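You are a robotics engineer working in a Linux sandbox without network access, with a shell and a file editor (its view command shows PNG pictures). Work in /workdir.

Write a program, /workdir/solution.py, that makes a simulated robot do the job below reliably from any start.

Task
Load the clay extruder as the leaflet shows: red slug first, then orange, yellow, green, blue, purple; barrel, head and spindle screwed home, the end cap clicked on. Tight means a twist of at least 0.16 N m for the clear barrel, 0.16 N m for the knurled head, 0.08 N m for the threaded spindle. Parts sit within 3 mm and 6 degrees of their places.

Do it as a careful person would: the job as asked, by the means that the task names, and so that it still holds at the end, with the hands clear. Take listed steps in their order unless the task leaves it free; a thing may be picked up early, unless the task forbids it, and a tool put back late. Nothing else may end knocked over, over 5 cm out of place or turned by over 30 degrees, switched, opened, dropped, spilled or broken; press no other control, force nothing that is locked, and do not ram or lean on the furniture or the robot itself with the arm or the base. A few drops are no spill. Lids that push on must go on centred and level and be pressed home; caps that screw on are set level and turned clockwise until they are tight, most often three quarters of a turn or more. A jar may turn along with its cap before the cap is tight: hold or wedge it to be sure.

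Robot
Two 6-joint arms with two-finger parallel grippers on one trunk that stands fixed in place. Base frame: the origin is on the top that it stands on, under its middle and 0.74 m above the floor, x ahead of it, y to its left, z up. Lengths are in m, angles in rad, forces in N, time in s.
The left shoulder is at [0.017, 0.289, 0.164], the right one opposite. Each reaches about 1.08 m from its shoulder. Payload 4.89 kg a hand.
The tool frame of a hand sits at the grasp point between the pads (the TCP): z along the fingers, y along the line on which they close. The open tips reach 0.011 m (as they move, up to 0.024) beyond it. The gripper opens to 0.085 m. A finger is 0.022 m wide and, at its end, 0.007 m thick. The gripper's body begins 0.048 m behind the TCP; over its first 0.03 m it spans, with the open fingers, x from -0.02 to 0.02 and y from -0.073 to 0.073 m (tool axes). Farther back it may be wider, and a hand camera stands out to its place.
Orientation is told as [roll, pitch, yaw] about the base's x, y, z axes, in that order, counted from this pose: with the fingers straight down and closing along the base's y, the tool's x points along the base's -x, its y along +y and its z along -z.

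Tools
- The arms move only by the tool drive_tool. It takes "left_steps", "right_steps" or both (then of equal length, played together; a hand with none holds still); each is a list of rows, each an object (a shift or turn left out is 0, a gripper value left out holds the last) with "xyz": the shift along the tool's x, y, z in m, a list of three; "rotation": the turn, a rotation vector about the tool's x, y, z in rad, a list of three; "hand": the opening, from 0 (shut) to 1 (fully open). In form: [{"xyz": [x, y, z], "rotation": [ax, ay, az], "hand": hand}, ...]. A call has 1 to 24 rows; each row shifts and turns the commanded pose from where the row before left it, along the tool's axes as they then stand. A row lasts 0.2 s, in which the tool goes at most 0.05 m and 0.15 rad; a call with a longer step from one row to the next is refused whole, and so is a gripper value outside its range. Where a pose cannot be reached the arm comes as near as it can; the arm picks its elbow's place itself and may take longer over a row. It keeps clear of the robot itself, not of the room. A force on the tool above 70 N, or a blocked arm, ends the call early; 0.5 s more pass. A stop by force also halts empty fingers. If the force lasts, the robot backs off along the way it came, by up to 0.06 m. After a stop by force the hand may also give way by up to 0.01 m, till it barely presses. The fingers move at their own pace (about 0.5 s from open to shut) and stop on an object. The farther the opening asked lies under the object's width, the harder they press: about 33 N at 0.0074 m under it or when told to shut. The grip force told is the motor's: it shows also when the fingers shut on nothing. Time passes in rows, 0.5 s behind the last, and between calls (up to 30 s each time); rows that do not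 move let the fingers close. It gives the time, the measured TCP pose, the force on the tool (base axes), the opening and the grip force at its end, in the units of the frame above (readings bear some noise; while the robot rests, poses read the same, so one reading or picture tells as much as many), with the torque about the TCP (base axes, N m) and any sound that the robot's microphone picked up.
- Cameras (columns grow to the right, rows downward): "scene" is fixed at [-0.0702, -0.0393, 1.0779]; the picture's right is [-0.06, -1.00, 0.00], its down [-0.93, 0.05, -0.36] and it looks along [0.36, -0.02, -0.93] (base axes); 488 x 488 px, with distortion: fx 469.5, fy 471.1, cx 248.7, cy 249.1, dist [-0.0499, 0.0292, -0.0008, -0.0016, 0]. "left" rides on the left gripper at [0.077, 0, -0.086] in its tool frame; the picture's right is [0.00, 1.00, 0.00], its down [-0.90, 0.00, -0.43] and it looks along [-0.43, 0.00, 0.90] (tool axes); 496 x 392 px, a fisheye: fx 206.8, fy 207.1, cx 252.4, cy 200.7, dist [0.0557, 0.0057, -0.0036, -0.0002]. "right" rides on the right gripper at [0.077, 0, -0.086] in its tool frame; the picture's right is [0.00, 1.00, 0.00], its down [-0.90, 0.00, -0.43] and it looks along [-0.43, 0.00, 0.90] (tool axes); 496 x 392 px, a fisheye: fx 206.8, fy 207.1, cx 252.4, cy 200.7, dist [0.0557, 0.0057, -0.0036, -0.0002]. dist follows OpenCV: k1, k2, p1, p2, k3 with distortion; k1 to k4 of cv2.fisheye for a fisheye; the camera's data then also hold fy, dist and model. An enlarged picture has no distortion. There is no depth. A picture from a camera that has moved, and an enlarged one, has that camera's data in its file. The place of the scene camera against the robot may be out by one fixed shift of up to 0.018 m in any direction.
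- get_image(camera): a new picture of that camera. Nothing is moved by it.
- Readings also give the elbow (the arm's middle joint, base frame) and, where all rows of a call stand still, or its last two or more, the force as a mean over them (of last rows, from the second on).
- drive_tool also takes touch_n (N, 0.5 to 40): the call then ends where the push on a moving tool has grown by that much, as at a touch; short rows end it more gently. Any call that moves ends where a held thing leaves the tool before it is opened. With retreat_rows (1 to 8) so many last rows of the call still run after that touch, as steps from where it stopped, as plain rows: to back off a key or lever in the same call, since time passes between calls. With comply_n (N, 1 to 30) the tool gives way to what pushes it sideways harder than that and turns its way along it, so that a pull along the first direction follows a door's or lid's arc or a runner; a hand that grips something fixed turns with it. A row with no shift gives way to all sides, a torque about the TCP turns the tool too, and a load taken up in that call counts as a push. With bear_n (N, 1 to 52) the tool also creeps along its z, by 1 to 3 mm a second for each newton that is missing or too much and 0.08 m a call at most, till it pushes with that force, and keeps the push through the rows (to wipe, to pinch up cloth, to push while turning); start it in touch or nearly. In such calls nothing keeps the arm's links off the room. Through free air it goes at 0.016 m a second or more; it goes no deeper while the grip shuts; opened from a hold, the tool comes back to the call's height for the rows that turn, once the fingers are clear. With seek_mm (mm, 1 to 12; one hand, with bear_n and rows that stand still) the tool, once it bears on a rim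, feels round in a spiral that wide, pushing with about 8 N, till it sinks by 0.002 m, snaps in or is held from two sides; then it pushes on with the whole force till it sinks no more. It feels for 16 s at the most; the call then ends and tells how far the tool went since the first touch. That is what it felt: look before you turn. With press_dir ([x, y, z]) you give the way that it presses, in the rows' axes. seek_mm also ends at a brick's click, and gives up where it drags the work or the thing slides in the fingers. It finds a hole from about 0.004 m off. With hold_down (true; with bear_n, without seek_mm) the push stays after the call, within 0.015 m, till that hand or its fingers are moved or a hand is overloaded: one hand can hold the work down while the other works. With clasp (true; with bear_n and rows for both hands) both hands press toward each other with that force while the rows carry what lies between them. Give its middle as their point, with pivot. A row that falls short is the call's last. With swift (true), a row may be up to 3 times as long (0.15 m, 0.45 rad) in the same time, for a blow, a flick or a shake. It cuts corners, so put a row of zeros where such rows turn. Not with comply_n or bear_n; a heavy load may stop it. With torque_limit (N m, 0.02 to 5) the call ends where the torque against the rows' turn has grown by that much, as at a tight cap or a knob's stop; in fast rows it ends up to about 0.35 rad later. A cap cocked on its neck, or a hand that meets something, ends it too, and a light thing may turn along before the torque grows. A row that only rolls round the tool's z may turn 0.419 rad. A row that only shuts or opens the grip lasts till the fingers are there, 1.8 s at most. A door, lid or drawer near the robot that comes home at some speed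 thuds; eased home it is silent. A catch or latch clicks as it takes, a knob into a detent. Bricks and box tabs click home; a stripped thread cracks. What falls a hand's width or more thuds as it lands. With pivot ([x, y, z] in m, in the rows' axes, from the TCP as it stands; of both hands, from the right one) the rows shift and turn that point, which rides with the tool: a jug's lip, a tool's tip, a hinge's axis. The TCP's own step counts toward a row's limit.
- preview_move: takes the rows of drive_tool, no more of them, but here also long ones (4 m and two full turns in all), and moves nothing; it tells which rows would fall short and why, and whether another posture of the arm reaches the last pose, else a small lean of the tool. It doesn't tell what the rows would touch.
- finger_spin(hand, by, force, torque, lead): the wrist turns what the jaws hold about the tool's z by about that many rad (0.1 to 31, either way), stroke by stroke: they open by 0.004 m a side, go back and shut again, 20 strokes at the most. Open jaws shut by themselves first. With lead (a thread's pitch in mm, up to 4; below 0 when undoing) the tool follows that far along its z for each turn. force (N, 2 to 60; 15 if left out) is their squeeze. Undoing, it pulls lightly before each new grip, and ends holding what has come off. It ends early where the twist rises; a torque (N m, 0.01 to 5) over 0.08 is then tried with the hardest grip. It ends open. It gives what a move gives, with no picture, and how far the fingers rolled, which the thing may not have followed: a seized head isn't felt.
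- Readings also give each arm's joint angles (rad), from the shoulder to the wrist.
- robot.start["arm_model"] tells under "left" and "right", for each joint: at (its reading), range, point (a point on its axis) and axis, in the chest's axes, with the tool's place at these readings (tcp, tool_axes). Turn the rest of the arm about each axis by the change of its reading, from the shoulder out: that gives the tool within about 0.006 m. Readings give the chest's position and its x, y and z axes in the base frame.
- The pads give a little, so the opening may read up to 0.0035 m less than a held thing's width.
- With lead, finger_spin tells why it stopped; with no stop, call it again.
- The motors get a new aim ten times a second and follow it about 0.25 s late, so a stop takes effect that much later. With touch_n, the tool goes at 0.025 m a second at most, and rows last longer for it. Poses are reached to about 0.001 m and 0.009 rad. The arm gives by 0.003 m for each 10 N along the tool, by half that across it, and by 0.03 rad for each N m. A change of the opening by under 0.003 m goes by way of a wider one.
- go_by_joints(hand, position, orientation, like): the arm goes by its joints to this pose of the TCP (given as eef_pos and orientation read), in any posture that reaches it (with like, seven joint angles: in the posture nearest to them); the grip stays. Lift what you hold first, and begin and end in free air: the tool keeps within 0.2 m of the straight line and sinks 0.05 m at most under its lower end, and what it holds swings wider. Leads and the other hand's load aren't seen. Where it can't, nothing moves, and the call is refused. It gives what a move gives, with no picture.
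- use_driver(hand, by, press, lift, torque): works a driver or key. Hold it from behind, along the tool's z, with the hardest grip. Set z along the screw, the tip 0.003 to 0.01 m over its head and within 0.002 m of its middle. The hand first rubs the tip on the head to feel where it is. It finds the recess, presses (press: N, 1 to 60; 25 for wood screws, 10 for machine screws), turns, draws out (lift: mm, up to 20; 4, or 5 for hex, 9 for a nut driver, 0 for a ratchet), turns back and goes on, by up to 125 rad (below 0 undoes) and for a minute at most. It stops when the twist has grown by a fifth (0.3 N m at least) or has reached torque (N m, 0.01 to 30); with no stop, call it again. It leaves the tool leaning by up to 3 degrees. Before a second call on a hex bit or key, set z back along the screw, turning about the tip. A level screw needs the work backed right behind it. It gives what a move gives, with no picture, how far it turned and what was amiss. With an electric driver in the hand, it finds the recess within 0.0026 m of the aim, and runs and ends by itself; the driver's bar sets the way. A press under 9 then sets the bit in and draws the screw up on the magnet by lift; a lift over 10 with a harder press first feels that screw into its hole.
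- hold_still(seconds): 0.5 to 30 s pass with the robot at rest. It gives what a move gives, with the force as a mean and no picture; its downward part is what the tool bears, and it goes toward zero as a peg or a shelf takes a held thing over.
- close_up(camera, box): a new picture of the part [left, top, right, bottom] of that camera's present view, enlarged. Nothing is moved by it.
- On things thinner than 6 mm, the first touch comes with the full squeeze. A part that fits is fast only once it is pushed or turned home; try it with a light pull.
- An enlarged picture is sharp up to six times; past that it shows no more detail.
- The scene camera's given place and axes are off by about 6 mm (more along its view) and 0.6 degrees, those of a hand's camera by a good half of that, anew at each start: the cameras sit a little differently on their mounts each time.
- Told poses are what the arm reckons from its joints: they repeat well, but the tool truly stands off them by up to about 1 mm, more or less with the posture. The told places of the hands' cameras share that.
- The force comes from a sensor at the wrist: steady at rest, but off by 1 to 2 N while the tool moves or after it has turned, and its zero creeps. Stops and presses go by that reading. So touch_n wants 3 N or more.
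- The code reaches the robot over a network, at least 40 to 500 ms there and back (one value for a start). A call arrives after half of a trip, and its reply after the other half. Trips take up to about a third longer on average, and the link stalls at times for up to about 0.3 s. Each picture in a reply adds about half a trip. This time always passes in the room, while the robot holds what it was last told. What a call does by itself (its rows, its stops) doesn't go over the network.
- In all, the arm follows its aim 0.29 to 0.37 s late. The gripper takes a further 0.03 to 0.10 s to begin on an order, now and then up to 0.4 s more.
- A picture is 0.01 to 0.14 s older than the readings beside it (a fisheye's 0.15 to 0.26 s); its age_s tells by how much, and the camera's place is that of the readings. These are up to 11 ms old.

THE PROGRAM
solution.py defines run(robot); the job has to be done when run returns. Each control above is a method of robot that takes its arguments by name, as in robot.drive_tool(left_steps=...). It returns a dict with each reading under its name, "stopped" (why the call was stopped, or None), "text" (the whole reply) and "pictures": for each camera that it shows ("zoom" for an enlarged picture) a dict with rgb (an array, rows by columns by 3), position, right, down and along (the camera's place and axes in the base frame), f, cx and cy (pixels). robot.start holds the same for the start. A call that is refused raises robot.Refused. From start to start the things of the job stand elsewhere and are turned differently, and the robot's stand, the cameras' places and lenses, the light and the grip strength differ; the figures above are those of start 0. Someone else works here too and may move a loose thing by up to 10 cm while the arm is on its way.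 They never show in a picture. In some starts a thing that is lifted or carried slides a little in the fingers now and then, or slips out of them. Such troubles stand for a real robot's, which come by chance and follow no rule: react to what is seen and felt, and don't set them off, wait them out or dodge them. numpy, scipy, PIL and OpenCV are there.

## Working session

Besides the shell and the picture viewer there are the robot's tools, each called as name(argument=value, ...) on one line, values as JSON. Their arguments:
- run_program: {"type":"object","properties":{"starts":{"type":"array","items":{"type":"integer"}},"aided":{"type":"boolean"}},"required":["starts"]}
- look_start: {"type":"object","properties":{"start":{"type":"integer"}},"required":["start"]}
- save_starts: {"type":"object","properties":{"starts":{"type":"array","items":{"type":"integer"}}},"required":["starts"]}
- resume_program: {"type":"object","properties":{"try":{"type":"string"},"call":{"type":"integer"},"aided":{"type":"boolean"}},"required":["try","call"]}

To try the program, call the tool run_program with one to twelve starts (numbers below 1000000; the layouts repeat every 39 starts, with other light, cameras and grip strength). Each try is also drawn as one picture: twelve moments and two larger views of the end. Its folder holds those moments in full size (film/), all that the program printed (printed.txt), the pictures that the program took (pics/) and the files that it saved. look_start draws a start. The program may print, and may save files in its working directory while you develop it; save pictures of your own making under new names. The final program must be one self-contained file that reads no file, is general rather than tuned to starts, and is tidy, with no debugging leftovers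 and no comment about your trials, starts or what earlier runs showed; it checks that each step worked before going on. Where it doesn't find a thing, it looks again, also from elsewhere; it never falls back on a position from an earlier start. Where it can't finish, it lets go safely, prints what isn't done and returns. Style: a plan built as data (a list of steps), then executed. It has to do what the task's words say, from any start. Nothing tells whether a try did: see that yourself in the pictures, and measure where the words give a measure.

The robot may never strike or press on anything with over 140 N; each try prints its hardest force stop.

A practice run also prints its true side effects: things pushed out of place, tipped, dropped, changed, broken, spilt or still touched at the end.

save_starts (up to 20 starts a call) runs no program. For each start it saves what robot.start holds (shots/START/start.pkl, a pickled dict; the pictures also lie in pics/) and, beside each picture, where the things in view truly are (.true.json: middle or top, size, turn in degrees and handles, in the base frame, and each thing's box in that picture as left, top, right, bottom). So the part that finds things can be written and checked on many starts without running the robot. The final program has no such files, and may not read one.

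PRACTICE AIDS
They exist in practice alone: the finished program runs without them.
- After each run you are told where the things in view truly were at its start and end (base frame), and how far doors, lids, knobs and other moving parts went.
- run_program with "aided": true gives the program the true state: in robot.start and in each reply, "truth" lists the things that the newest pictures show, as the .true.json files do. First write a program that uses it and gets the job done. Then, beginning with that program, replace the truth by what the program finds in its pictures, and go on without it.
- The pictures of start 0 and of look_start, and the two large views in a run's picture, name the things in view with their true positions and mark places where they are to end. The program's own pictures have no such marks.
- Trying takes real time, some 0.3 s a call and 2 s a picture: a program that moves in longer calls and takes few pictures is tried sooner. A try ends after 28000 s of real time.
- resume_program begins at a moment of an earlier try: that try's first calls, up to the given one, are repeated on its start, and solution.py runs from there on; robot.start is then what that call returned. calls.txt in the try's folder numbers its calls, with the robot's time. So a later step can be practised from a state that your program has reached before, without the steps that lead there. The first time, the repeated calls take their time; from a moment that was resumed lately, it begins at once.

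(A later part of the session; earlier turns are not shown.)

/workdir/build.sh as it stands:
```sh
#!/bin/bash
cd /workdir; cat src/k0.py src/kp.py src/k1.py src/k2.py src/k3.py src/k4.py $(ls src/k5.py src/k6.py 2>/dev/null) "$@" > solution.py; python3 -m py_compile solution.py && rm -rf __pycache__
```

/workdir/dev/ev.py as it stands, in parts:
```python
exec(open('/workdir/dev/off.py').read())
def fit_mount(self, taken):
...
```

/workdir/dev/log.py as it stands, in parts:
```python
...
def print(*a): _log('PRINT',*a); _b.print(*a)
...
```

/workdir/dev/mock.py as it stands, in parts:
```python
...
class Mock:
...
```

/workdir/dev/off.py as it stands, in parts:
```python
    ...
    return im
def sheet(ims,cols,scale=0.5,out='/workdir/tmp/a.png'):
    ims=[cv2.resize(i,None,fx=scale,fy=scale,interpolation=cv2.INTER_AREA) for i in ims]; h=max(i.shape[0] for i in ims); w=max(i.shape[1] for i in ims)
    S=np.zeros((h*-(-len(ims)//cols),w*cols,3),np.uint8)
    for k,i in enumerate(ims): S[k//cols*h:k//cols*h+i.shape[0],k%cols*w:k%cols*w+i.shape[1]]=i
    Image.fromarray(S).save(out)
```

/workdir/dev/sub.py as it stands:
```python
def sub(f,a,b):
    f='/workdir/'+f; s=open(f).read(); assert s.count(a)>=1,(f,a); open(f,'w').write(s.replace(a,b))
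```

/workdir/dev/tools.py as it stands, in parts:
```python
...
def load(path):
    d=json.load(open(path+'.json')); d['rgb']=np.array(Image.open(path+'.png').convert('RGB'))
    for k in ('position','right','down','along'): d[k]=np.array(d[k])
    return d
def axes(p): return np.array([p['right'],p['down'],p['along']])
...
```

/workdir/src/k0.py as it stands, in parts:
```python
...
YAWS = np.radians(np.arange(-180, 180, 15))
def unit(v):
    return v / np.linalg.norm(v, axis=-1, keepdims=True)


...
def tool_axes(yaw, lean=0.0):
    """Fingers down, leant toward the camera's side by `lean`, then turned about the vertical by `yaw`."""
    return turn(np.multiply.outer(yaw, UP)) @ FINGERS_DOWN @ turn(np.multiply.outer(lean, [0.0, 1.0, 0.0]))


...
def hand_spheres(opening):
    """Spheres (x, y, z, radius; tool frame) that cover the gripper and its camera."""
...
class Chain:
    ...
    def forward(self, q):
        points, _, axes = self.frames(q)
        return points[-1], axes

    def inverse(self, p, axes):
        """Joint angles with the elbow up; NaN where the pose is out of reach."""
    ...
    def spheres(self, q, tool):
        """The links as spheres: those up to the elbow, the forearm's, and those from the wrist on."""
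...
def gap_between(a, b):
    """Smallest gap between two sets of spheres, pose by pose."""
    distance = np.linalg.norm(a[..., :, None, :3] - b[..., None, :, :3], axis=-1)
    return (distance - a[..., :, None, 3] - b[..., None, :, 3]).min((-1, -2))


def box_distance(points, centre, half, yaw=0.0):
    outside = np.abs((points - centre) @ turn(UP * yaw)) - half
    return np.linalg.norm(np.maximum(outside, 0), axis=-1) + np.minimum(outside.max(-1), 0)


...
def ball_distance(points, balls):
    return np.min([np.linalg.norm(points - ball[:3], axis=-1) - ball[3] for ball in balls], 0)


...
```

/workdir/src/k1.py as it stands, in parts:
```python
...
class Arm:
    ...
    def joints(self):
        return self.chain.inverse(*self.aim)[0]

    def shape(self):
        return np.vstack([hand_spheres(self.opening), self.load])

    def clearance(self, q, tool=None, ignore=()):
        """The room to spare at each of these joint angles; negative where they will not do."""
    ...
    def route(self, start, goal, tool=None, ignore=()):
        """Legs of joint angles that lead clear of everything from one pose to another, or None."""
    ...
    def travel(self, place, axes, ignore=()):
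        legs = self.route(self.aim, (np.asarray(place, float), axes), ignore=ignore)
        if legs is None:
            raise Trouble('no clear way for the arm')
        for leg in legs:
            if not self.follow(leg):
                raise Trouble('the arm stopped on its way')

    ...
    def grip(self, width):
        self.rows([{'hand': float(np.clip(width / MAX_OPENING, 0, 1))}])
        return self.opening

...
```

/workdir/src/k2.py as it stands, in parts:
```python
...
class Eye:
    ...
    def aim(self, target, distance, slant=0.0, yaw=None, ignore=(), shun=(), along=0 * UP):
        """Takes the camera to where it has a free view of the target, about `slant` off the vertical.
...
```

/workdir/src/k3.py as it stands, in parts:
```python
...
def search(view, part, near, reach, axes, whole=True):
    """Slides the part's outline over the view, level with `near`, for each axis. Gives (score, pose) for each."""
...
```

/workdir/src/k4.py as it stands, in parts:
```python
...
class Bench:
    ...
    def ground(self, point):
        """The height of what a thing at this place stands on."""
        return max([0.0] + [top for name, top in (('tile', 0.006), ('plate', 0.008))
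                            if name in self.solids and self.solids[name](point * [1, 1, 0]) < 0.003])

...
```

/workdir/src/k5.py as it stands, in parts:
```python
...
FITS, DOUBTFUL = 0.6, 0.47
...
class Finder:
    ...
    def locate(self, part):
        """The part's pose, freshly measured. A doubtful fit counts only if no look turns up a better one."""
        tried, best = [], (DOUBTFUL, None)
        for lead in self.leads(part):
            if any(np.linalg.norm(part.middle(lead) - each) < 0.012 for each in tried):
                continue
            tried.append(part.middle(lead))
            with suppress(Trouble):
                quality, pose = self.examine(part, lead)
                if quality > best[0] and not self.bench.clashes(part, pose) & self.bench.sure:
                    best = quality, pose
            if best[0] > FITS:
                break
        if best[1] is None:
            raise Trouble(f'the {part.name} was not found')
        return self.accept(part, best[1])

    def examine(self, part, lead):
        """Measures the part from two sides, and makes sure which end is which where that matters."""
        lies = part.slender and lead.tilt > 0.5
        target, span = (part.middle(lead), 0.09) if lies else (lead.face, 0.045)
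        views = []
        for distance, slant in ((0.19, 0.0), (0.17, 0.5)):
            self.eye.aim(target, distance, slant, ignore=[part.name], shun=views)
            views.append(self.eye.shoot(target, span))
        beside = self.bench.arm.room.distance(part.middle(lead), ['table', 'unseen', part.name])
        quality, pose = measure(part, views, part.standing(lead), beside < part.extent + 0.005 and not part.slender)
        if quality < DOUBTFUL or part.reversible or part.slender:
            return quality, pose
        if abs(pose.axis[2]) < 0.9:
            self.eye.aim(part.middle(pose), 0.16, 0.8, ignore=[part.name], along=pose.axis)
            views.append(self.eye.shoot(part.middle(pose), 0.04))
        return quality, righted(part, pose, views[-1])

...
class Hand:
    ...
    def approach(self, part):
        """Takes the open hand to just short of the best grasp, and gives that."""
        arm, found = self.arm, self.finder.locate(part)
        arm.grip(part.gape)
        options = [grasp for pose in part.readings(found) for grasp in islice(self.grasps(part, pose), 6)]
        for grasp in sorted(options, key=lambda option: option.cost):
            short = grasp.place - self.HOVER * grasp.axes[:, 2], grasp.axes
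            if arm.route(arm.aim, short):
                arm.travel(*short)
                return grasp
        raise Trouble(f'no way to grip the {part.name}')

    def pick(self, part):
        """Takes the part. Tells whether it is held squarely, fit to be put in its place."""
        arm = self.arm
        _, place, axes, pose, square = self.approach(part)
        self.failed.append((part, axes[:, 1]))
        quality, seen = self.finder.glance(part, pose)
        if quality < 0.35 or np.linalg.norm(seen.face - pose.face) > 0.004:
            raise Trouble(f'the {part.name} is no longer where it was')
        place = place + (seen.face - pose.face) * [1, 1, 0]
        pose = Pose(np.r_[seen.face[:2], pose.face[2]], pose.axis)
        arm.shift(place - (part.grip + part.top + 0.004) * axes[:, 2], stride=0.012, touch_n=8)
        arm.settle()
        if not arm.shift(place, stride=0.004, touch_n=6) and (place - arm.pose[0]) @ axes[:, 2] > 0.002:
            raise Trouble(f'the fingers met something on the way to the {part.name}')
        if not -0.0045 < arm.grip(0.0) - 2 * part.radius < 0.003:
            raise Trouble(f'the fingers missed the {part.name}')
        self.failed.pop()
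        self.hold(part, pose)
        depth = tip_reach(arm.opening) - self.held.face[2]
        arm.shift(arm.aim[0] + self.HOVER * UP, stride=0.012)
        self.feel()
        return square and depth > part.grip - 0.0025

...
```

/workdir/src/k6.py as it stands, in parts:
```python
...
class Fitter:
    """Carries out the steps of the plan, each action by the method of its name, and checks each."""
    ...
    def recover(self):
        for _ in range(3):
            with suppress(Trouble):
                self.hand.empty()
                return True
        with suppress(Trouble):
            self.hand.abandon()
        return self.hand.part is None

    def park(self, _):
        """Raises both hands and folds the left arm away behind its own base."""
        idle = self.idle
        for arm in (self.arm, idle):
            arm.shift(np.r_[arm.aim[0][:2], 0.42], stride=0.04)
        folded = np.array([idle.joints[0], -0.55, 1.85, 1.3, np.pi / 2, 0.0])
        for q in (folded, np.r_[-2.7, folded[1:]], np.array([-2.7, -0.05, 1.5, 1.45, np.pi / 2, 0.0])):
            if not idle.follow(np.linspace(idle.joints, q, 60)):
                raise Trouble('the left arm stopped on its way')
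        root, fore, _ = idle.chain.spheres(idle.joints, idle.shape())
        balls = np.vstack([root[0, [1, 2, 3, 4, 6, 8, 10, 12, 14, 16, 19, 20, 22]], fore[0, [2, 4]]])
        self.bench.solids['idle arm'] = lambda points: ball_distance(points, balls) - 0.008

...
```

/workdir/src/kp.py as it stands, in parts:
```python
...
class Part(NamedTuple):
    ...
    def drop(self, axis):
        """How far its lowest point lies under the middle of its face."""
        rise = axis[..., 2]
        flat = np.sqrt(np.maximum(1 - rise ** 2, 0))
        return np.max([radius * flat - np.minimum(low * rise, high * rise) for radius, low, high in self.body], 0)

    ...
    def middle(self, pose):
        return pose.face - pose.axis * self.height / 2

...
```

View /workdir/runs/042_start141/film.png

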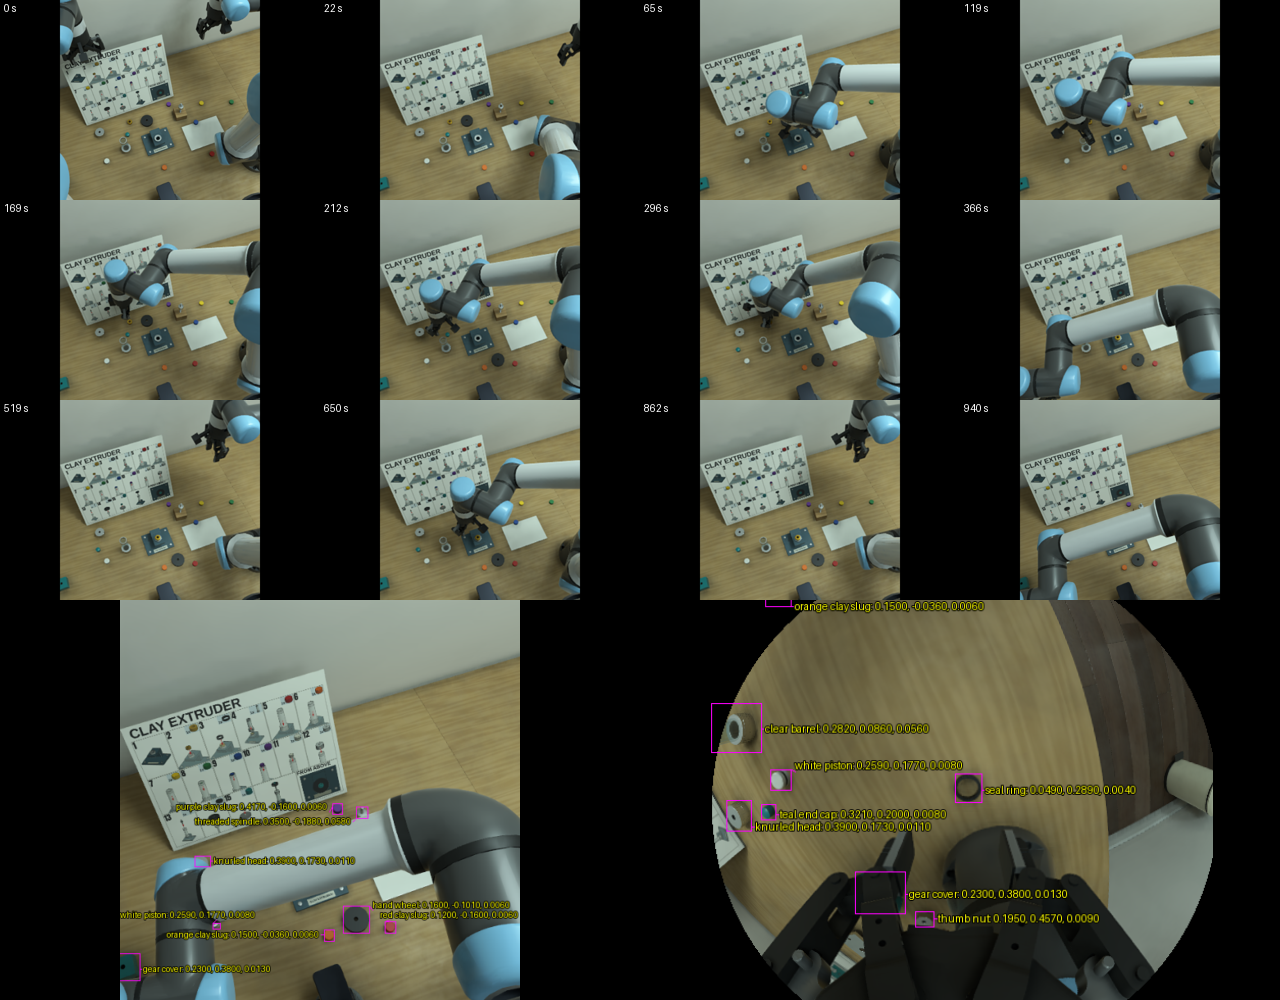

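```bash
cd /workdir && sed -n '/DONE seat the die/,/386.1/p' runs/042_start141/log.txt | cut -c1-220; grep -n " 3[0-9][0-9]\.[0-9] s" runs/042_start141/calls.txt | sed -n '1,60p' | cut -d: -f2 | tr '\n' ';' | cut -c1-1500; echo; cat dev/mock.py | head -40; cat dev/probe.py | head -50; python3 - <<'E'
import pickle,glob
s=pickle.load(open(sorted(glob.glob('/workdir/shots/*/start.pkl'))[0],'rb')); m=s['arm_model']['left']; print(m['point'],m['range'],s['chest position'])
E
```

```text
 318.5 DONE seat the die call 190 cpu 56
 328.1   examine seal ring pic 43 q 0.78 [0.0495 0.2891 0.0085] err [0.5 0.2 0.5] tilt 0/0 z [0.0, 0.008]
 332.6 PRINT seat the seal ring: the arm stopped on its way
 343.9   examine seal ring pic 45 q 0.76 [0.0498 0.2889 0.0092] err [ 0.8 -0.   1.2] tilt 0/0 z [0.0, 0.008]
 353.4   glance seal ring pic 46 q 0.84 moved [-0.5  0.8 -0.1] before err [ 0.8 -0.1  0. ] tilt 0/0 z [0.0, 0.008] | after err [0.6 0.8 0.1] tilt 0
 356.2 PRINT seat the seal ring: the fingers met something on the way to the seal ring
 371.0   examine seal ring pic 48 q 0.77 [0.0499 0.2891 0.0093] err [0.9 0.1 1.3] tilt 0/0 z [0.0, 0.008]
 382.6   glance seal ring pic 49 q 0.82 moved [-1.3  0.4 -0.1] before err [0.9 0.1 0. ] tilt 0/0 z [0.0, 0.008] | after err [-0.1  1.1  0.1] til
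 386.1 PRINT seat the seal ring: the fingers met something on the way to the seal ring
175 300.8 s drive_tool;176 302.4 s drive_tool;177 303.4 s drive_tool;178 304.4 s drive_tool;179 305.5 s drive_tool;180 306.8 s hold_still;181 307.0 s close_up;182 309.4 s drive_tool;183 310.6 s drive_tool;184 312.2 s drive_tool;185 314.1 s drive_tool;186 315.3 s hold_still;187 315.5 s close_up;188 317.3 s drive_tool;189 318.5 s hold_still;190 318.7 s close_up;191 322.3 s drive_tool;192 323.4 s hold_still;193 323.6 s close_up;194 326.9 s drive_tool;195 328.1 s hold_still;196 328.2 s close_up;197 329.5 s drive_tool;198 332.6 s drive_tool;199 333.9 s drive_tool;200 336.7 s drive_tool;201 339.2 s drive_tool;202 340.4 s hold_still;203 340.5 s close_up;204 342.7 s drive_tool;205 343.9 s hold_still;206 344.1 s close_up;207 345.6 s drive_tool;208 347.8 s drive_tool;209 350.6 s drive_tool;210 352.2 s drive_tool;211 353.4 s hold_still;212 353.6 s close_up;213 355.1 s drive_tool;214 356.2 s drive_tool;215 357.4 s drive_tool;216 360.2 s drive_tool;217 362.0 s drive_tool;218 364.8 s drive_tool;219 366.3 s drive_tool;220 367.5 s hold_still;221 367.6 s close_up;222 369.9 s drive_tool;223 371.0 s hold_still;224 371.2 s close_up;225 372.7 s drive_tool;226 375.0 s drive_tool;227 379.8 s drive_tool;228 381.4 s drive_tool;229 382.6 s hold_still;230 382.8 s close_up;231 384.8 s drive_tool;232 386.1 s drive_tool;233 387.3 s drive_tool;234 390.1 s drive_tool;

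import pickle, json, glob, numpy as np
from scipy.spatial.transform import Rotation as Rot_
np.set_printoptions(precision=3,suppress=True,linewidth=200)
def truth_of(n):
    T={}
    for f in glob.glob(f'/workdir/shots/{n}/pics/*.true.json'):
        for t in json.load(open(f))['things']: T[t['name']]=t
    for f in glob.glob(f'/workdir/runs/*_start{n}/truth.json'):
        for k,t in json.load(open(f)).items(): T.setdefault(k,t)
    return T
class Mock:
    class Refused(Exception): pass
    def __init__(s,n):
        s.start=pickle.load(open(f'/workdir/shots/{n}/start.pkl','rb')); s.start['truth']=list(truth_of(n).values()); s.t=0
        F=np.diag([-1.,1,-1]); s.F=F
        s.p={h:np.array(s.start[h+'_eef_pos']) for h in ('left','right')}; s.R={h:Rot_.from_euler('xyz',s.start[h+'_orientation']).as_matrix()@F for h in ('left','right')}; s.o={h:0.085 for h in s.p}
    def rep(s):
        d=dict(stopped=None,text='',t=round(s.t,1),pictures={})
        for h in s.p: d.update({h+'_eef_pos':s.p[h].tolist(),h+'_orientation':Rot_.from_matrix(s.R[h]@s.F).as_euler('xyz').tolist(),h+'_opening':s.o[h],h+'_wrist_force':[0,0,0]})
        return d
    def drive_tool(s,**k):
        for h in s.p:
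            rows=k.get(h+'_steps',[]); assert len(rows)<=24
            for r in rows:
                x=np.array(r.get('xyz',[0,0,0])); w=np.array(r.get('rotation',[0,0,0])); assert np.linalg.norm(x)<=0.05 and np.linalg.norm(w)<=0.15,(x,w)
                s.p[h]=s.p[h]+s.R[h]@x; s.R[h]=s.R[h]@Rot_.from_rotvec(w).as_matrix(); s.t+=0.2
                if 'hand' in r: s.o[h]=r['hand']*0.085
        s.t+=0.8
        return s.rep()
    def hold_still(s,seconds): s.t+=seconds; return s.rep()
    def cam(s,h):
        a=0.4443; A=np.array([[0,1,0],[-np.cos(a),0,-np.sin(a)],[-np.sin(a),0,np.cos(a)]])@s.R[h].T
        return dict(s.start['pictures'][h],position=s.p[h]+s.R[h]@[0.077,0,-0.086],right=A[0],down=A[1],along=A[2])
    def get_image(s,camera): return dict(pictures={camera:s.cam(camera)})
    def close_up(s,camera,box):
        assert box[0]>=0 and box[1]>=0 and box[2]<=496 and box[3]<=392,box
        return dict(pictures={'zoom':dict(s.cam(camera),rgb=np.zeros((496,496,3),np.uint8))})
def run(robot):
    import pickle,json
    np.set_printoptions(precision=3,suppress=True)
    robot.start.setdefault('arm_model',pickle.load(open('/workdir/shots/1/start.pkl','rb'))['arm_model'])
    room=Room(); arm=Arm(robot,'right',room); c=arm.chain; S=np.array([0.31,-0.1,0.0]); rng=np.random.default_rng(1)
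    stack=[(BARREL,0.163),(HEAD,0.175),(SPINDLE,0.244),(WHEEL,0.256),(CAP,0.271)]
    dist=lambda p: np.min([part.distance(Pose(S+h*UP,UP),p) for part,h in stack],0)
    room.solids['stack']=lambda p: dist(p)-0.022
    room.solids['stand']=lambda p: box_distance(p,S+[0.01,0,0],[0.07,0.07,0.07])-0.02
    room.solids['block']=lambda p: post_distance(p,np.array([0.423,-0.237]),0.06,0.06)
    room.solids['leaflet']=lambda p: np.maximum(0.5-p[...,0],p[...,2]-0.31)
    room.solids['left']=lambda p: 0.25-p[...,1]
    room.solids['low']=lambda p: p[...,2]-0.03
    arm.grip(0.04); arm.shift(arm.aim[0]+0.05*UP)
    def spheres(q): return np.concatenate(c.spheres(q,arm.shape())[1:],1)
    N=60000; P=S+rng.uniform([-0.3,-0.35,0.06],[0.2,0.3,0.3],(N,3)); A=tool_axes(rng.uniform(-3.1,3.1,N),rng.uniform(-0.7,0.7,N)*(rng.random(N)<0.6))
    q=c.inverse(P,A); ok=c.allows(q,0.2)&(np.sin(q[:,4])>0.6); P,A,q=P[ok],A[ok],q[ok]
    sp=spheres(q); g=dist(sp[...,:3])-sp[...,3]; near=g.argmin(1); gap=g.min(1)
    ok=(gap>0.036)&(gap<0.045); P,A,q,near=P[ok],A[ok],q[ok],near[ok]
    ok=arm.clearance(q)>0.0; P,A,q,near=P[ok],A[ok],q[ok],near[ok]
    print(np.bincount(near)); out=[]; nh=len(hand_spheres(0.04))
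    for want in list(range(7,24))*4+[24+i for i in (9,10,21,22,nh-5,nh-4,nh-3,nh-2,nh-1)]*3:
        for i in rng.permutation(np.flatnonzero(near==want))[:10]:
            if arm.route(arm.aim,(P[i],A[i])): break
        else: continue
        try: arm.travel(P[i],A[i])
        except Trouble as e: print('travel',e,arm.reading['text'][-300:]); continue
        ctr=spheres(q[i])[0,want,:3]; way=-unit(np.array([dist(ctr+1e-4*e)-dist(ctr-1e-4*e) for e in np.eye(3)]))
        arm.shift(arm.aim[0]+0.006*way); hit=''
        f0=np.array(arm.reading['right_wrist_force'])
        for k in range(28):
            ok=arm.shift(arm.aim[0]+0.002*way)
            hit=' '.join(l for l in arm.reading['text'].split('\n') if 'leant' in l or 'stopped' in l)
            if np.linalg.norm(arm.reading['right_wrist_force']-f0)>4: hit+=' FORCE'
            if hit or not ok: break
        out.append(dict(want=want,hit=hit,ok=bool(ok),q=c.inverse(*arm.pose)[0].tolist())); json.dump(out,open('probe.json','w'))
        arm.shift(P[i],A[i],stride=0.012)
[[0.06, 0.42, 0.0], [0.0172, 0.2888, 0.0], [0.0172, 0.2888, 0.0], [0.1242, 0.3917, 0.4193], [0.4927, 0.2714, 0.3608], [0.4533, 0.1507, 0.3608], [0.5482, 0.1196, 0.2607]] [[-2.96706, 2.96706], [-1.65806, 1.95477], [0.0, 0.0], [0.03491, 2.86234], [-1.15192, 4.76475], [-2.96706, 2.96706], [-3.05433, 3.05433]] [-0.0001, -0.0, 0.164]
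```

```bash
cd /workdir && cat > dev/prev.py <<'E'

def run(robot):
    import json
    np.set_printoptions(precision=3,suppress=True)
    f=Fitter(robot); f.park(None); arm=f.arm; c=arm.chain; rng=np.random.default_rng(1); room=arm.room
    idle=room.solids.pop('idle arm'); del room.solids['unseen']; room.solids['low']=lambda p:p[...,2]-0.15
    arm.grip(0.044); arm.travel([0.25,0.05,0.3],tool_axes(0.0)); del room.solids['low']
    print('idle joints',f.idle.reading['left_joint angles'],f.idle.joints)
    def gaps(q):
        sp=np.concatenate(c.spheres(q,arm.shape()),1); return idle(sp[...,:3])+0.008-sp[...,3]
    N=40000; P=rng.uniform([-0.02,0.15,0.022],[0.35,0.45,0.2],(N,3)); A=tool_axes(rng.uniform(-3.1,3.1,N),rng.uniform(-0.6,0.6,N)*(rng.random(N)<0.5))
    q=c.inverse(P,A); ok=arm.clearance(q)>0.005; P,A,q=P[ok],A[ok],q[ok]
    g=gaps(q); ok=(g.min(1)>0.0)&(g.min(1)<0.075); P,A,q,g=P[ok],A[ok],q[ok],g[ok]; out=[]
    for i in range(min(len(P),420)):
        mid=(np.r_[P[i][:2]+0.14*unit(P[i][:2]-[0.06,0.42]),P[i][2]+0.05],A[i]); qm=c.inverse(*mid)
        if not arm.clearance(qm)[0]>0.005: continue
        path=np.vstack([np.linspace(arm.joints,qm[0],8)[1:],np.linspace(qm[0],q[i],6)[1:]]); ps,axs=c.forward(path)
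        if arm.clearance(path).min()<0.003 or gaps(path[:-1]).min()<g[i].min(): continue
        rows=[]; aim=arm.aim
        for p,a in zip(ps,axs):
            rows.append({'xyz':(aim[1].T@(p-aim[0])).tolist(),'rotation':Rotation.from_matrix(aim[1].T@a).as_rotvec().tolist()}); aim=(p,a)
        try: t=robot.preview_move(right_steps=rows)['text']
        except robot.Refused as e: t='REFUSED '+str(e)
        out.append(dict(q=q[i].tolist(),gap=float(g[i].min()),near=int(g[i].argmin()),text=t,idle=f.idle.joints.tolist())); json.dump(out,open('prev.json','w'))
E
./build.sh dev/prev.py
```

```text
(no output)
```

run_program(starts=[141], aided=true)

```text
start 141: the program crashed; ended at 17 s after 8 calls; force stops 0; side effects: none; picture: runs/043_start141/film.png
truly, at the start (base frame, m): brass die middle [0.396, 0.036, 0.006], turned -113.0 degrees; red clay slug middle [0.132, -0.244, 0.006], turned -80.0 degrees; orange clay slug middle [0.15, -0.036, 0.006], turned 7.0 degrees; yellow clay slug middle [0.368, -0.305, 0.006], turned 103.0 degrees; green clay slug middle [0.323, -0.44, 0.006], turned -38.0 degrees; blue clay slug middle [0.287, -0.239, 0.012], turned -55.0 degrees; purple clay slug middle [0.417, -0.16, 0.006], turned -35.0 degrees; white piston middle [0.259, 0.177, 0.008], turned -86.0 degrees; hand wheel middle [0.374, -0.038, 0.006], turned -122.0 degrees; clear barrel middle [0.282, 0.086, 0.056], turned -27.0 degrees; knurled head middle [0.39, 0.173, 0.011], turned 94.0 degrees; threaded spindle middle [0.35, -0.188, 0.058], turned -95.0 degrees; teal end cap middle [0.342, 0.063, 0.008], turned -11.0 degrees; extruder leaflet middle [0.546, 0.012, 0.133], turned -90.0 degrees; drilled pine block middle [0.35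, -0.188, 0.018], turned -95.0 degrees; white glazed tile middle [0.231, -0.255, 0.003], turned -91.0 degrees
truly, at the end (base frame, m): brass die middle [0.396, 0.036, 0.006], turned -113.0 degrees; red clay slug middle [0.132, -0.244, 0.006], turned -80.0 degrees; orange clay slug middle [0.15, -0.036, 0.006], turned 7.0 degrees; yellow clay slug middle [0.368, -0.305, 0.006], turned 103.0 degrees; green clay slug middle [0.323, -0.44, 0.006], turned -38.0 degrees; blue clay slug middle [0.287, -0.239, 0.012], turned -55.0 degrees; purple clay slug middle [0.417, -0.16, 0.006], turned -35.0 degrees; white piston middle [0.259, 0.177, 0.008], turned -86.0 degrees; hand wheel middle [0.374, -0.038, 0.006], turned -122.0 degrees; clear barrel middle [0.282, 0.086, 0.056], turned -27.0 degrees; knurled head middle [0.39, 0.173, 0.011], turned 94.0 degrees; threaded spindle middle [0.35, -0.188, 0.058], turned -95.0 degrees; teal end cap middle [0.342, 0.063, 0.008], turned -11.0 degrees
Traceback (most recent call last):
  File "solution.py", line 1504, in run
    arm.grip(0.044); arm.travel([0.25,0.05,0.3],tool_axes(0.0)); del room.solids['low']
                     ~~~~~~~~~~^^^^^^^^^^^^^^^^^^^^^^^^^^^^^^^^
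  File "solution.py", line 450, in travel
    raise Trouble('no clear way for the arm')
<run_path>.Trouble: no clear way for the arm
```

```bash
cd /workdir && python3 - <<'E'
import json,collections,re
D=json.load(open('runs/043_start141/prev.json')); print(len(D))
for d in sorted(D,key=lambda d:d['gap'])[::len(D)//10]: print(round(d['gap'],3),d['near'],d['text'][:330].replace('\n',' | '))
E
```

```text
Traceback (most recent call last):
  File "<stdin>", line 2, in <module>
FileNotFoundError: [Errno 2] No such file or directory: 'runs/043_start141/prev.json'
```

```bash
cd /workdir && python3 - <<'E'
exec(open('dev/sub.py').read())
sub('dev/prev.py',"""arm.grip(0.044); arm.travel([0.25,0.05,0.3],tool_axes(0.0)); del room.solids['low']""","""room.solids['leaflet']=lambda points: box_distance(points, [0.6, 0.0, 0.0], [0.22, 1.0, 0.27])
    arm.grip(0.044); G=np.array([0.28,0.08,0.33])
    arm.travel(G,next(tool_axes(y) for y in (0.0,0.5,-0.5,1.5,-1.5,2.5) if arm.route(arm.aim,(G,tool_axes(y))))); del room.solids['low'],room.solids['leaflet']""")
E
./build.sh dev/prev.py; cat > tmp/t.py <<'E'
exec(open('/workdir/dev/off.py').read())
exec(open('/workdir/dev/prev.py').read())
import os; os.chdir('/workdir/tmp')
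r=Mock(1); r.preview_move=lambda **k:dict(text='x'); r.rep0=r.rep; r.rep=lambda:dict(r.rep0(),**{'left_joint angles':0})
run(r); print(len(json.load(open('prev.json'))))
E
python3 tmp/t.py
```

```text
Traceback (most recent call last):
  File "/workdir/tmp/t.py", line 5, in <module>
    run(r); print(len(json.load(open('prev.json'))))
    ~~~^^^
  File "<string>", line 9, in run
StopIteration
```

```bash
cd /workdir && cat > tmp/t2.py <<'E'
exec(open('/workdir/dev/off.py').read())
f=Fitter(Mock(1)); f.park(None); arm=f.arm
for G in ([0.28,0.08,0.33],[0.25,0.05,0.3],[0.35,0.1,0.4]):
    q=arm.chain.inverse(np.tile(G,(24,1)),tool_axes(YAWS)); print(G,arm.clearance(q))
print(arm.aim[0],arm.clearance(arm.joints),list(arm.room.solids))
E
python3 tmp/t2.py
```

```text
[0.28, 0.08, 0.33] [ 0.036  0.036  0.036 -1.    -1.     0.036  0.036  0.036  0.036  0.036  0.036  0.036  0.036  0.036  0.036  0.036  0.036  0.036  0.036  0.036  0.036  0.036  0.036  0.036]
[0.25, 0.05, 0.3] [ 0.036  0.036  0.036 -1.    -1.     0.036  0.036  0.036  0.036  0.036  0.036  0.036  0.036  0.036  0.036  0.036  0.036  0.036  0.036  0.036  0.036  0.036  0.036  0.036]
[0.35, 0.1, 0.4] [ 0.036  0.036  0.036 -1.     0.036  0.036  0.036  0.036  0.036  0.036  0.036  0.036  0.036  0.036  0.036  0.036  0.036  0.036  0.036  0.036  0.036  0.036  0.036  0.036]
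[ 0.402 -0.491  0.42 ] [0.036] ['table', 'trunk', 'unseen', 'idle arm']
```

```bash
cd /workdir && python3 - <<'E'
exec(open('dev/sub.py').read())
sub('dev/prev.py',"""; del room.solids['unseen']; room.solids['low']=lambda p:p[...,2]-0.15""","")
sub('dev/prev.py',"del room.solids['low'],","del room.solids['unseen'],")
E
./build.sh dev/prev.py; python3 tmp/t.py
```

```text
idle joints 0 [-2.7   -0.05   1.5    1.45   1.571 -0.   ]
309
```

run_program(starts=[141], aided=true)

```text
start 141: the program ran to its end; ended at 92 s after 319 calls; force stops 0; side effects: none; picture: runs/044_start141/film.png
truly, at the start (base frame, m): brass die middle [0.396, 0.036, 0.006], turned -113.0 degrees; red clay slug middle [0.132, -0.244, 0.006], turned -80.0 degrees; orange clay slug middle [0.15, -0.036, 0.006], turned 7.0 degrees; yellow clay slug middle [0.368, -0.305, 0.006], turned 103.0 degrees; green clay slug middle [0.323, -0.44, 0.006], turned -38.0 degrees; blue clay slug middle [0.287, -0.239, 0.012], turned -55.0 degrees; purple clay slug middle [0.417, -0.16, 0.006], turned -35.0 degrees; white piston middle [0.259, 0.177, 0.008], turned -86.0 degrees; hand wheel middle [0.374, -0.038, 0.006], turned -122.0 degrees; clear barrel middle [0.282, 0.086, 0.056], turned -27.0 degrees; knurled head middle [0.39, 0.173, 0.011], turned 94.0 degrees; threaded spindle middle [0.35, -0.188, 0.058], turned -95.0 degrees; teal end cap middle [0.342, 0.063, 0.008], turned -11.0 degrees; extruder leaflet middle [0.546, 0.012, 0.133], turned -90.0 degrees; drilled pine block middle [0.35, -0.188, 0.018], turned -95.0 degrees; white glazed tile middle [0.231, -0.255, 0.003], turned -91.0 degrees
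truly, at the end (base frame, m): brass die middle [0.396, 0.036, 0.006], turned -113.0 degrees; seal ring middle [0.049, 0.289, 0.004], turned 51.0 degrees; red clay slug middle [0.132, -0.244, 0.006], turned -80.0 degrees; orange clay slug middle [0.15, -0.036, 0.006], turned 7.0 degrees; yellow clay slug middle [0.368, -0.305, 0.006], turned 103.0 degrees; green clay slug middle [0.323, -0.44, 0.006], turned -38.0 degrees; blue clay slug middle [0.287, -0.239, 0.012], turned -55.0 degrees; purple clay slug middle [0.417, -0.16, 0.006], turned -35.0 degrees; white piston middle [0.259, 0.177, 0.008], turned -86.0 degrees; hand wheel middle [0.374, -0.038, 0.006], turned -122.0 degrees; clear barrel middle [0.282, 0.086, 0.056], turned -27.0 degrees; knurled head middle [0.39, 0.173, 0.011], turned 94.0 degrees; threaded spindle middle [0.35, -0.188, 0.058], turned -95.0 degrees; teal end cap middle [0.342, 0.063, 0.008], turned -11.0 degrees; extruder leaflet middle [0.546, 0.012, 0.133], turned -90.0 degrees; drilled pine block middle [0.35, -0.188, 0.018], turned -95.0 degrees
idle joints [-2.693, -0.047, 0.0, 1.499, 1.449, 1.574, 0.005] [-2.7   -0.05   1.5    1.45   1.571 -0.   ]
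```

```bash
cd /workdir && python3 - <<'E'
import json,collections,re
D=json.load(open('runs/044_start141/prev.json')); print(len(D))
for d in sorted(D,key=lambda d:d['gap'])[::len(D)//10]: print(round(d['gap'],3),d['near'],d['text'][:330].replace('\n',' | '))
E
```

```text
310
0.0 74 every row is in reach
0.01 72 every row is in reach
0.015 67 right hand would fall short: row 12 (row 12: the arm would meet the other arm; short by 0.006 m and 0.0 rad; no clear posture reaches the last pose from here; it does with the tool turned by [0.035, 0.227, 0.122] rad about the base axes)
0.025 74 every row is in reach
0.031 72 every row is in reach
0.041 74 every row is in reach
0.046 72 every row is in reach
0.055 57 every row is in reach
0.062 57 every row is in reach
0.068 74 every row is in reach
```

```bash
cd /workdir && cat > tmp/t3.py <<'E'
exec(open('/workdir/dev/off.py').read())
import re
D=json.load(open('/workdir/runs/044_start141/prev.json')); f=Fitter(Mock(1)); f.park(None); arm=f.arm; c=arm.chain
tool=hand_spheres(0.044)
ir,ifo,ie=f.idle.chain.spheres(f.idle.joints,f.idle.shape()); I=np.concatenate([ir,ifo,ie],1)[0]
print('idle root',I[:9].round(3).tolist())
for d in sorted(D,key=lambda d:d['gap']):
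    if 'every row' in d['text']: continue
    S=np.concatenate(c.spheres(np.array(d['q']),tool),1)[0]; G=np.linalg.norm(S[:,None,:3]-I[:,:3],axis=-1)-S[:,None,3]-I[:,3]
    a,b=np.unravel_index(G.argmin(),G.shape); m=re.search(r'\(row (\d+): ([^;]*); short by ([\d.]+) m and ([\d.]+)',d['text'])
    print('gap %.3f'%d['gap'],'own',a,'idle',b,'wristgap %.3f'%G[:47].min(),'bodygap %.3f'%G[69:].min(),m.groups() if m else d['text'][:200],c.forward(np.array(d['q']))[0][0])
g=np.array([d['gap'] for d in D if 'every row' in d['text']]); print(np.histogram(g,np.arange(0,0.08,0.01))[0])
E
python3 tmp/t3.py | cut -c1-190
```

```text
idle root [[0.06, 0.42, 0.014, 0.075], [0.06, 0.42, 0.044, 0.075], [0.06, 0.42, 0.104, 0.062], [0.06, 0.42, 0.149, 0.062], [0.06, 0.42, 0.194, 0.062], [0.084, 0.47, 0.164, 0.063], [0.098, 0.
gap 0.000 own 54 idle 5 wristgap 0.057 bodygap 0.029 ('11', 'the arm would meet the other arm', '0.027', '0.0') [0.182 0.448 0.187]
gap 0.001 own 55 idle 4 wristgap 0.063 bodygap 0.006 ('12', 'the arm would meet the other arm', '0.01', '0.0') [0.048 0.328 0.179]
gap 0.002 own 66 idle 4 wristgap 0.067 bodygap 0.031 ('12', 'the arm would meet the other arm', '0.004', '0.0') [-0.003  0.34   0.192]
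gap 0.002 own 57 idle 3 wristgap 0.028 bodygap 0.028 ('12', 'the arm would meet the other arm', '0.016', '0.0') [0.105 0.296 0.058]
gap 0.003 own 58 idle 2 wristgap 0.074 bodygap 0.020 ('12', 'the arm would meet the other arm', '0.014', '0.0') [0.112 0.349 0.129]
gap 0.004 own 74 idle 4 wristgap 0.051 bodygap 0.004 ('12', 'the arm would meet the other arm', '0.006', '0.0') [0.187 0.262 0.143]
gap 0.004 own 57 idle 3 wristgap 0.027 bodygap 0.029 ('12', "the arm would meet the robot's body", '0.014', '0.0') [0.168 0.344 0.05 ]
gap 0.004 own 72 idle 4 wristgap 0.009 bodygap 0.004 ('12', 'the arm would meet the other arm', '0.009', '0.0') [0.132 0.306 0.089]
gap 0.005 own 46 idle 4 wristgap 0.005 bodygap 0.010 ('12', 'the arm would meet the other arm', '0.01', '0.0') [-0.017  0.281  0.073]
gap 0.005 own 68 idle 4 wristgap 0.041 bodygap 0.030 ('12', 'the arm would meet the other arm', '0.01', '0.0') [0.091 0.291 0.101]
gap 0.006 own 74 idle 4 wristgap 0.057 bodygap 0.006 ('12', "the arm would meet the robot's body", '0.023', '0.0') [0.135 0.332 0.063]
gap 0.007 own 74 idle 4 wristgap 0.085 bodygap 0.007 ('12', 'the arm would meet the other arm', '0.007', '0.0') [0.173 0.385 0.064]
gap 0.009 own 68 idle 4 wristgap 0.055 bodygap 0.031 ('12', 'the arm would meet the other arm', '0.01', '0.0') [0.061 0.297 0.115]
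gap 0.009 own 74 idle 3 wristgap 0.065 bodygap 0.009 ('12', 'the arm would meet the other arm', '0.006', '0.0') [0.233 0.403 0.059]
gap 0.009 own 72 idle 4 wristgap 0.031 bodygap 0.009 ('12', 'the arm would meet the other arm', '0.004', '0.0') [0.065 0.291 0.084]
gap 0.010 own 74 idle 5 wristgap 0.048 bodygap 0.002 ('12', 'the arm would meet the other arm', '0.008', '0.0') [0.209 0.336 0.1  ]
gap 0.010 own 67 idle 4 wristgap 0.055 bodygap 0.028 ('12', 'the arm would meet the other arm', '0.006', '0.0') [0.185 0.355 0.162]
gap 0.010 own 72 idle 3 wristgap 0.020 bodygap 0.010 ('12', "the arm would meet the robot's body", '0.017', '0.0') [-0.01   0.316  0.049]
gap 0.010 own 54 idle 1 wristgap 0.055 bodygap 0.014 ('12', "the arm would meet the robot's body", '0.02', '0.0') [0.061 0.299 0.04 ]
gap 0.010 own 67 idle 3 wristgap 0.042 bodygap 0.036 ('12', 'the arm would meet the other arm', '0.009', '0.0') [0.099 0.289 0.085]
gap 0.011 own 74 idle 5 wristgap 0.071 bodygap 0.004 ('12', 'the arm would meet the other arm', '0.01', '0.0') [0.226 0.369 0.073]
gap 0.011 own 57 idle 3 wristgap 0.029 bodygap 0.029 ('12', 'the arm would meet the other arm', '0.006', '0.0') [0.105 0.281 0.075]
gap 0.011 own 72 idle 3 wristgap 0.024 bodygap 0.011 ('12', 'the arm would meet the other arm', '0.004', '0.0') [0.092 0.295 0.047]
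gap 0.011 own 74 idle 4 wristgap 0.051 bodygap 0.011 ('12', 'the arm would meet the other arm', '0.004', '0.0') [0.144 0.382 0.192]
gap 0.012 own 68 idle 4 wristgap 0.040 bodygap 0.012 ('12', 'the arm would meet the other arm', '0.005', '0.0') [0.102 0.311 0.104]
gap 0.012 own 57 idle 3 wristgap 0.032 bodygap 0.033 ('12', "the arm would meet the robot's body", '0.005', '0.0') [0.125 0.299 0.054]
gap 0.012 own 66 idle 3 wristgap 0.055 bodygap 0.014 ('12', 'the arm would meet the other arm', '0.006', '0.0') [0.066 0.313 0.126]
gap 0.014 own 74 idle 7 wristgap 0.066 bodygap 0.013 ('12', 'the arm would meet the other arm', '0.007', '0.0') [0.219 0.399 0.099]
gap 0.014 own 57 idle 3 wristgap 0.043 bodygap 0.040 ('12', 'the arm would meet the other arm', '0.006', '0.0') [0.187 0.354 0.079]
gap 0.015 own 56 idle 4 wristgap 0.067 bodygap 0.047 ('12', 'the arm would meet the other arm', '0.009', '0.0') [0.2   0.413 0.13 ]
gap 0.015 own 67 idle 4 wristgap 0.080 bodygap 0.034 ('12', 'the arm would meet the other arm', '0.006', '0.0') [0.2   0.436 0.178]
gap 0.019 own 74 idle 4 wristgap 0.063 bodygap 0.019 ('12', "the arm would meet the robot's body", '0.008', '0.0') [0.133 0.312 0.08 ]
gap 0.022 own 62 idle 5 wristgap 0.088 bodygap 0.030 ('12', 'the arm would meet the other arm', '0.008', '0.0') [0.183 0.436 0.143]
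gap 0.024 own 54 idle 1 wristgap 0.055 bodygap 0.038 ('12', "the arm would meet the robot's body", '0.005', '0.0') [0.153 0.322 0.052]
gap 0.026 own 49 idle 1 wristgap 0.076 bodygap 0.027 ('12', "the arm would meet the robot's body", '0.008', '0.0') [0.113 0.299 0.079]
[16 30 36 33 53 35 50]
```

```bash
cd /workdir && python3 - <<'E'
exec(open('dev/sub.py').read())
sub('src/k6.py','ball_distance(points, balls) - 0.008','ball_distance(points, balls) - 0.028')
sub('src/k5.py','''            if arm.route(arm.aim, short):
                arm.travel(*short)
''','''            if arm.route(arm.aim, short):
                self.failed.append((part, grasp.axes[:, 1]))
                arm.travel(*short)
''')
sub('src/k5.py','''        self.failed.append((part, axes[:, 1]))
        quality, seen''','''        quality, seen''')
sub('src/k5.py','''            tried.append(part.middle(lead))
            with suppress(Trouble):
                quality, pose = self.examine(part, lead)
''','''            with suppress(Trouble):
                quality, pose = self.examine(part, lead)
                tried.append(part.middle(lead))
''')
sub('src/k5.py','''        if quality < DOUBTFUL or part.reversible or part.slender:
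''','''        sunk = self.bench.ground(pose.face) + part.drop(pose.axis) - pose.face[2]
        quality -= 0.15 * (sunk > 0.005 + 0.1 * part.height)
        if quality < DOUBTFUL or part.reversible or part.slender:
''')
E
cat > dev/prev.py <<'E'

def run(robot):
    import json
    np.set_printoptions(precision=3,suppress=True)
    f=Fitter(robot); f.park(None); arm=f.arm; c=arm.chain; rng=np.random.default_rng(2); room=arm.room
    room.solids['leaflet']=lambda points: box_distance(points, [0.6, 0.0, 0.0], [0.22, 1.0, 0.27])
    arm.grip(0.044); G=np.array([0.3,-0.05,0.33])
    arm.travel(G,next(tool_axes(y) for y in (0.0,0.5,-0.5,1.5,-1.5,2.5) if arm.route(arm.aim,(G,tool_axes(y))))); del room.solids['unseen'],room.solids['leaflet']
    N=60000; P=rng.uniform([-0.05,-0.6,0.022],[0.4,0.4,0.2],(N,3)); P[::2,2]=rng.uniform(0.024,0.06,N//2); A=tool_axes(rng.uniform(-3.1,3.1,N),rng.uniform(-0.8,0.8,N)*(rng.random(N)<0.6))
    q=c.inverse(P,A); g=np.concatenate([arm.clearance(q[i:i+2000],ignore=['table']) for i in range(0,N,2000)]); ok=(g>0)&(g<0.012); P,A,q,g=P[ok],A[ok],q[ok],g[ok]; out=[]
    for i in range(len(P)):
        if len(out)>=600: break
        if arm.clearance(q[i])[0]<0: continue
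        legs=arm.route(arm.aim,(P[i],A[i]))
        if not legs: continue
        path=np.vstack([leg[np.linspace(0,len(leg)-1,1+22//len(legs)).astype(int)[1:]] for leg in legs]); ps,axs=c.forward(path)
        rows=[]; aim=arm.aim
        for p,a in zip(ps,axs):
            rows.append({'xyz':(aim[1].T@(p-aim[0])).tolist(),'rotation':Rotation.from_matrix(aim[1].T@a).as_rotvec().tolist()}); aim=(p,a)
        try: t=robot.preview_move(right_steps=rows)['text']
        except robot.Refused as e: t='REFUSED '+str(e)
        out.append(dict(q=q[i].tolist(),gap=float(g[i]),text=t,path=path.tolist()))
    json.dump(out,open('prev.json','w'))
E
./build.sh dev/prev.py; time python3 tmp/t.py
```

```text
600
real	0m35.670s
user	0m34.724s
sys	0m1.100s
```

run_program(starts=[141], aided=true)

```text
start 141: the program ran to its end; ended at 167 s after 609 calls; force stops 0; side effects: none; picture: runs/045_start141/film.png
truly, at the start (base frame, m): brass die middle [0.396, 0.036, 0.006], turned -113.0 degrees; red clay slug middle [0.132, -0.244, 0.006], turned -80.0 degrees; orange clay slug middle [0.15, -0.036, 0.006], turned 7.0 degrees; yellow clay slug middle [0.368, -0.305, 0.006], turned 103.0 degrees; green clay slug middle [0.323, -0.44, 0.006], turned -38.0 degrees; blue clay slug middle [0.287, -0.239, 0.012], turned -55.0 degrees; purple clay slug middle [0.417, -0.16, 0.006], turned -35.0 degrees; white piston middle [0.259, 0.177, 0.008], turned -86.0 degrees; hand wheel middle [0.374, -0.038, 0.006], turned -122.0 degrees; clear barrel middle [0.282, 0.086, 0.056], turned -27.0 degrees; knurled head middle [0.39, 0.173, 0.011], turned 94.0 degrees; threaded spindle middle [0.35, -0.188, 0.058], turned -95.0 degrees; teal end cap middle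 [0.342, 0.063, 0.008], turned -11.0 degrees; extruder leaflet middle [0.546, 0.012, 0.133], turned -90.0 degrees; drilled pine block middle [0.35, -0.188, 0.018], turned -95.0 degrees; white glazed tile middle [0.231, -0.255, 0.003], turned -91.0 degrees
truly, at the end (base frame, m): brass die middle [0.396, 0.036, 0.006], turned -113.0 degrees; seal ring middle [0.049, 0.289, 0.004], turned 51.0 degrees; red clay slug middle [0.132, -0.244, 0.006], turned -80.0 degrees; orange clay slug middle [0.15, -0.036, 0.006], turned 7.0 degrees; yellow clay slug middle [0.368, -0.305, 0.006], turned 103.0 degrees; green clay slug middle [0.323, -0.44, 0.006], turned -38.0 degrees; blue clay slug middle [0.287, -0.239, 0.012], turned -55.0 degrees; purple clay slug middle [0.417, -0.16, 0.006], turned -35.0 degrees; white piston middle [0.259, 0.177, 0.008], turned -86.0 degrees; hand wheel middle [0.374, -0.038, 0.006], turned -122.0 degrees; clear barrel middle [0.282, 0.086, 0.056], turned -27.0 degrees; knurled head middle [0.39, 0.173, 0.011], turned 94.0 degrees; threaded spindle middle [0.35, -0.188, 0.058], turned -95.0 degrees; teal end cap middle [0.342, 0.063, 0.008], turned -11.0 degrees; drilled pine block middle [0.35, -0.188, 0.018], turned -95.0 degrees; extruder leaflet middle [0.546, 0.012, 0.133], turned -90.0 degrees
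```

```bash
cd /workdir && cat > tmp/t3.py <<'E'
exec(open('/workdir/dev/off.py').read())
import re,collections
D=json.load(open('/workdir/runs/045_start141/prev.json')); f=Fitter(Mock(1)); f.park(None); arm=f.arm; c=arm.chain
tool=hand_spheres(0.044); kinds=collections.Counter()
def gaps(q):
    root,fore,end=c.spheres(np.array(q),tool); S=np.concatenate([root[:,5:],fore,end],1)[0]
    g={n:(arm.room.solids[n](S[:,:3])-S[:,3]) for n in ('trunk','idle arm')}
    return {**{n:(round(float(v.min()),3),int(v.argmin())) for n,v in g.items()},'root':(round(float(gap_between(end,root[:,:19])[0]-0.031),3),),'fore':(round(float(gap_between(end[:,9:],fore)[0]-0.01),3),)}
for d in sorted(D,key=lambda d:d['gap']):
    g=gaps(d['q']); k=min(g,key=g.get); kinds[k,'every row' in d['text']]+=1
    if 'every row' in d['text']: continue
    m=re.search(r'\(row (\d+): ([^;]*); short by ([\d.]+) m and ([\d.]+)',d['text'])
    if not m: print(d['text'][:150]); continue
    g=gaps(d['path'][int(m[1])-1]); k=min(g,key=g.get)
    print(k,g[k],m[1],'/',len(d['path']),m[2][14:],m[3],m[4],c.forward(np.array(d['path'][int(m[1])-1]))[0][0])
print(kinds)
E
python3 tmp/t3.py | cut -c1-150 | sort | awk 'NR<=70'
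```

```text
Counter({('root', True): 244, ('trunk', True): 208, ('idle arm', True): 98, ('fore', True): 49, ('idle arm', False): 1})
idle arm (0.002, 60) 22 / 22 meet the robot's body 0.014 0.0 [-0.037  0.321  0.04 ]
```

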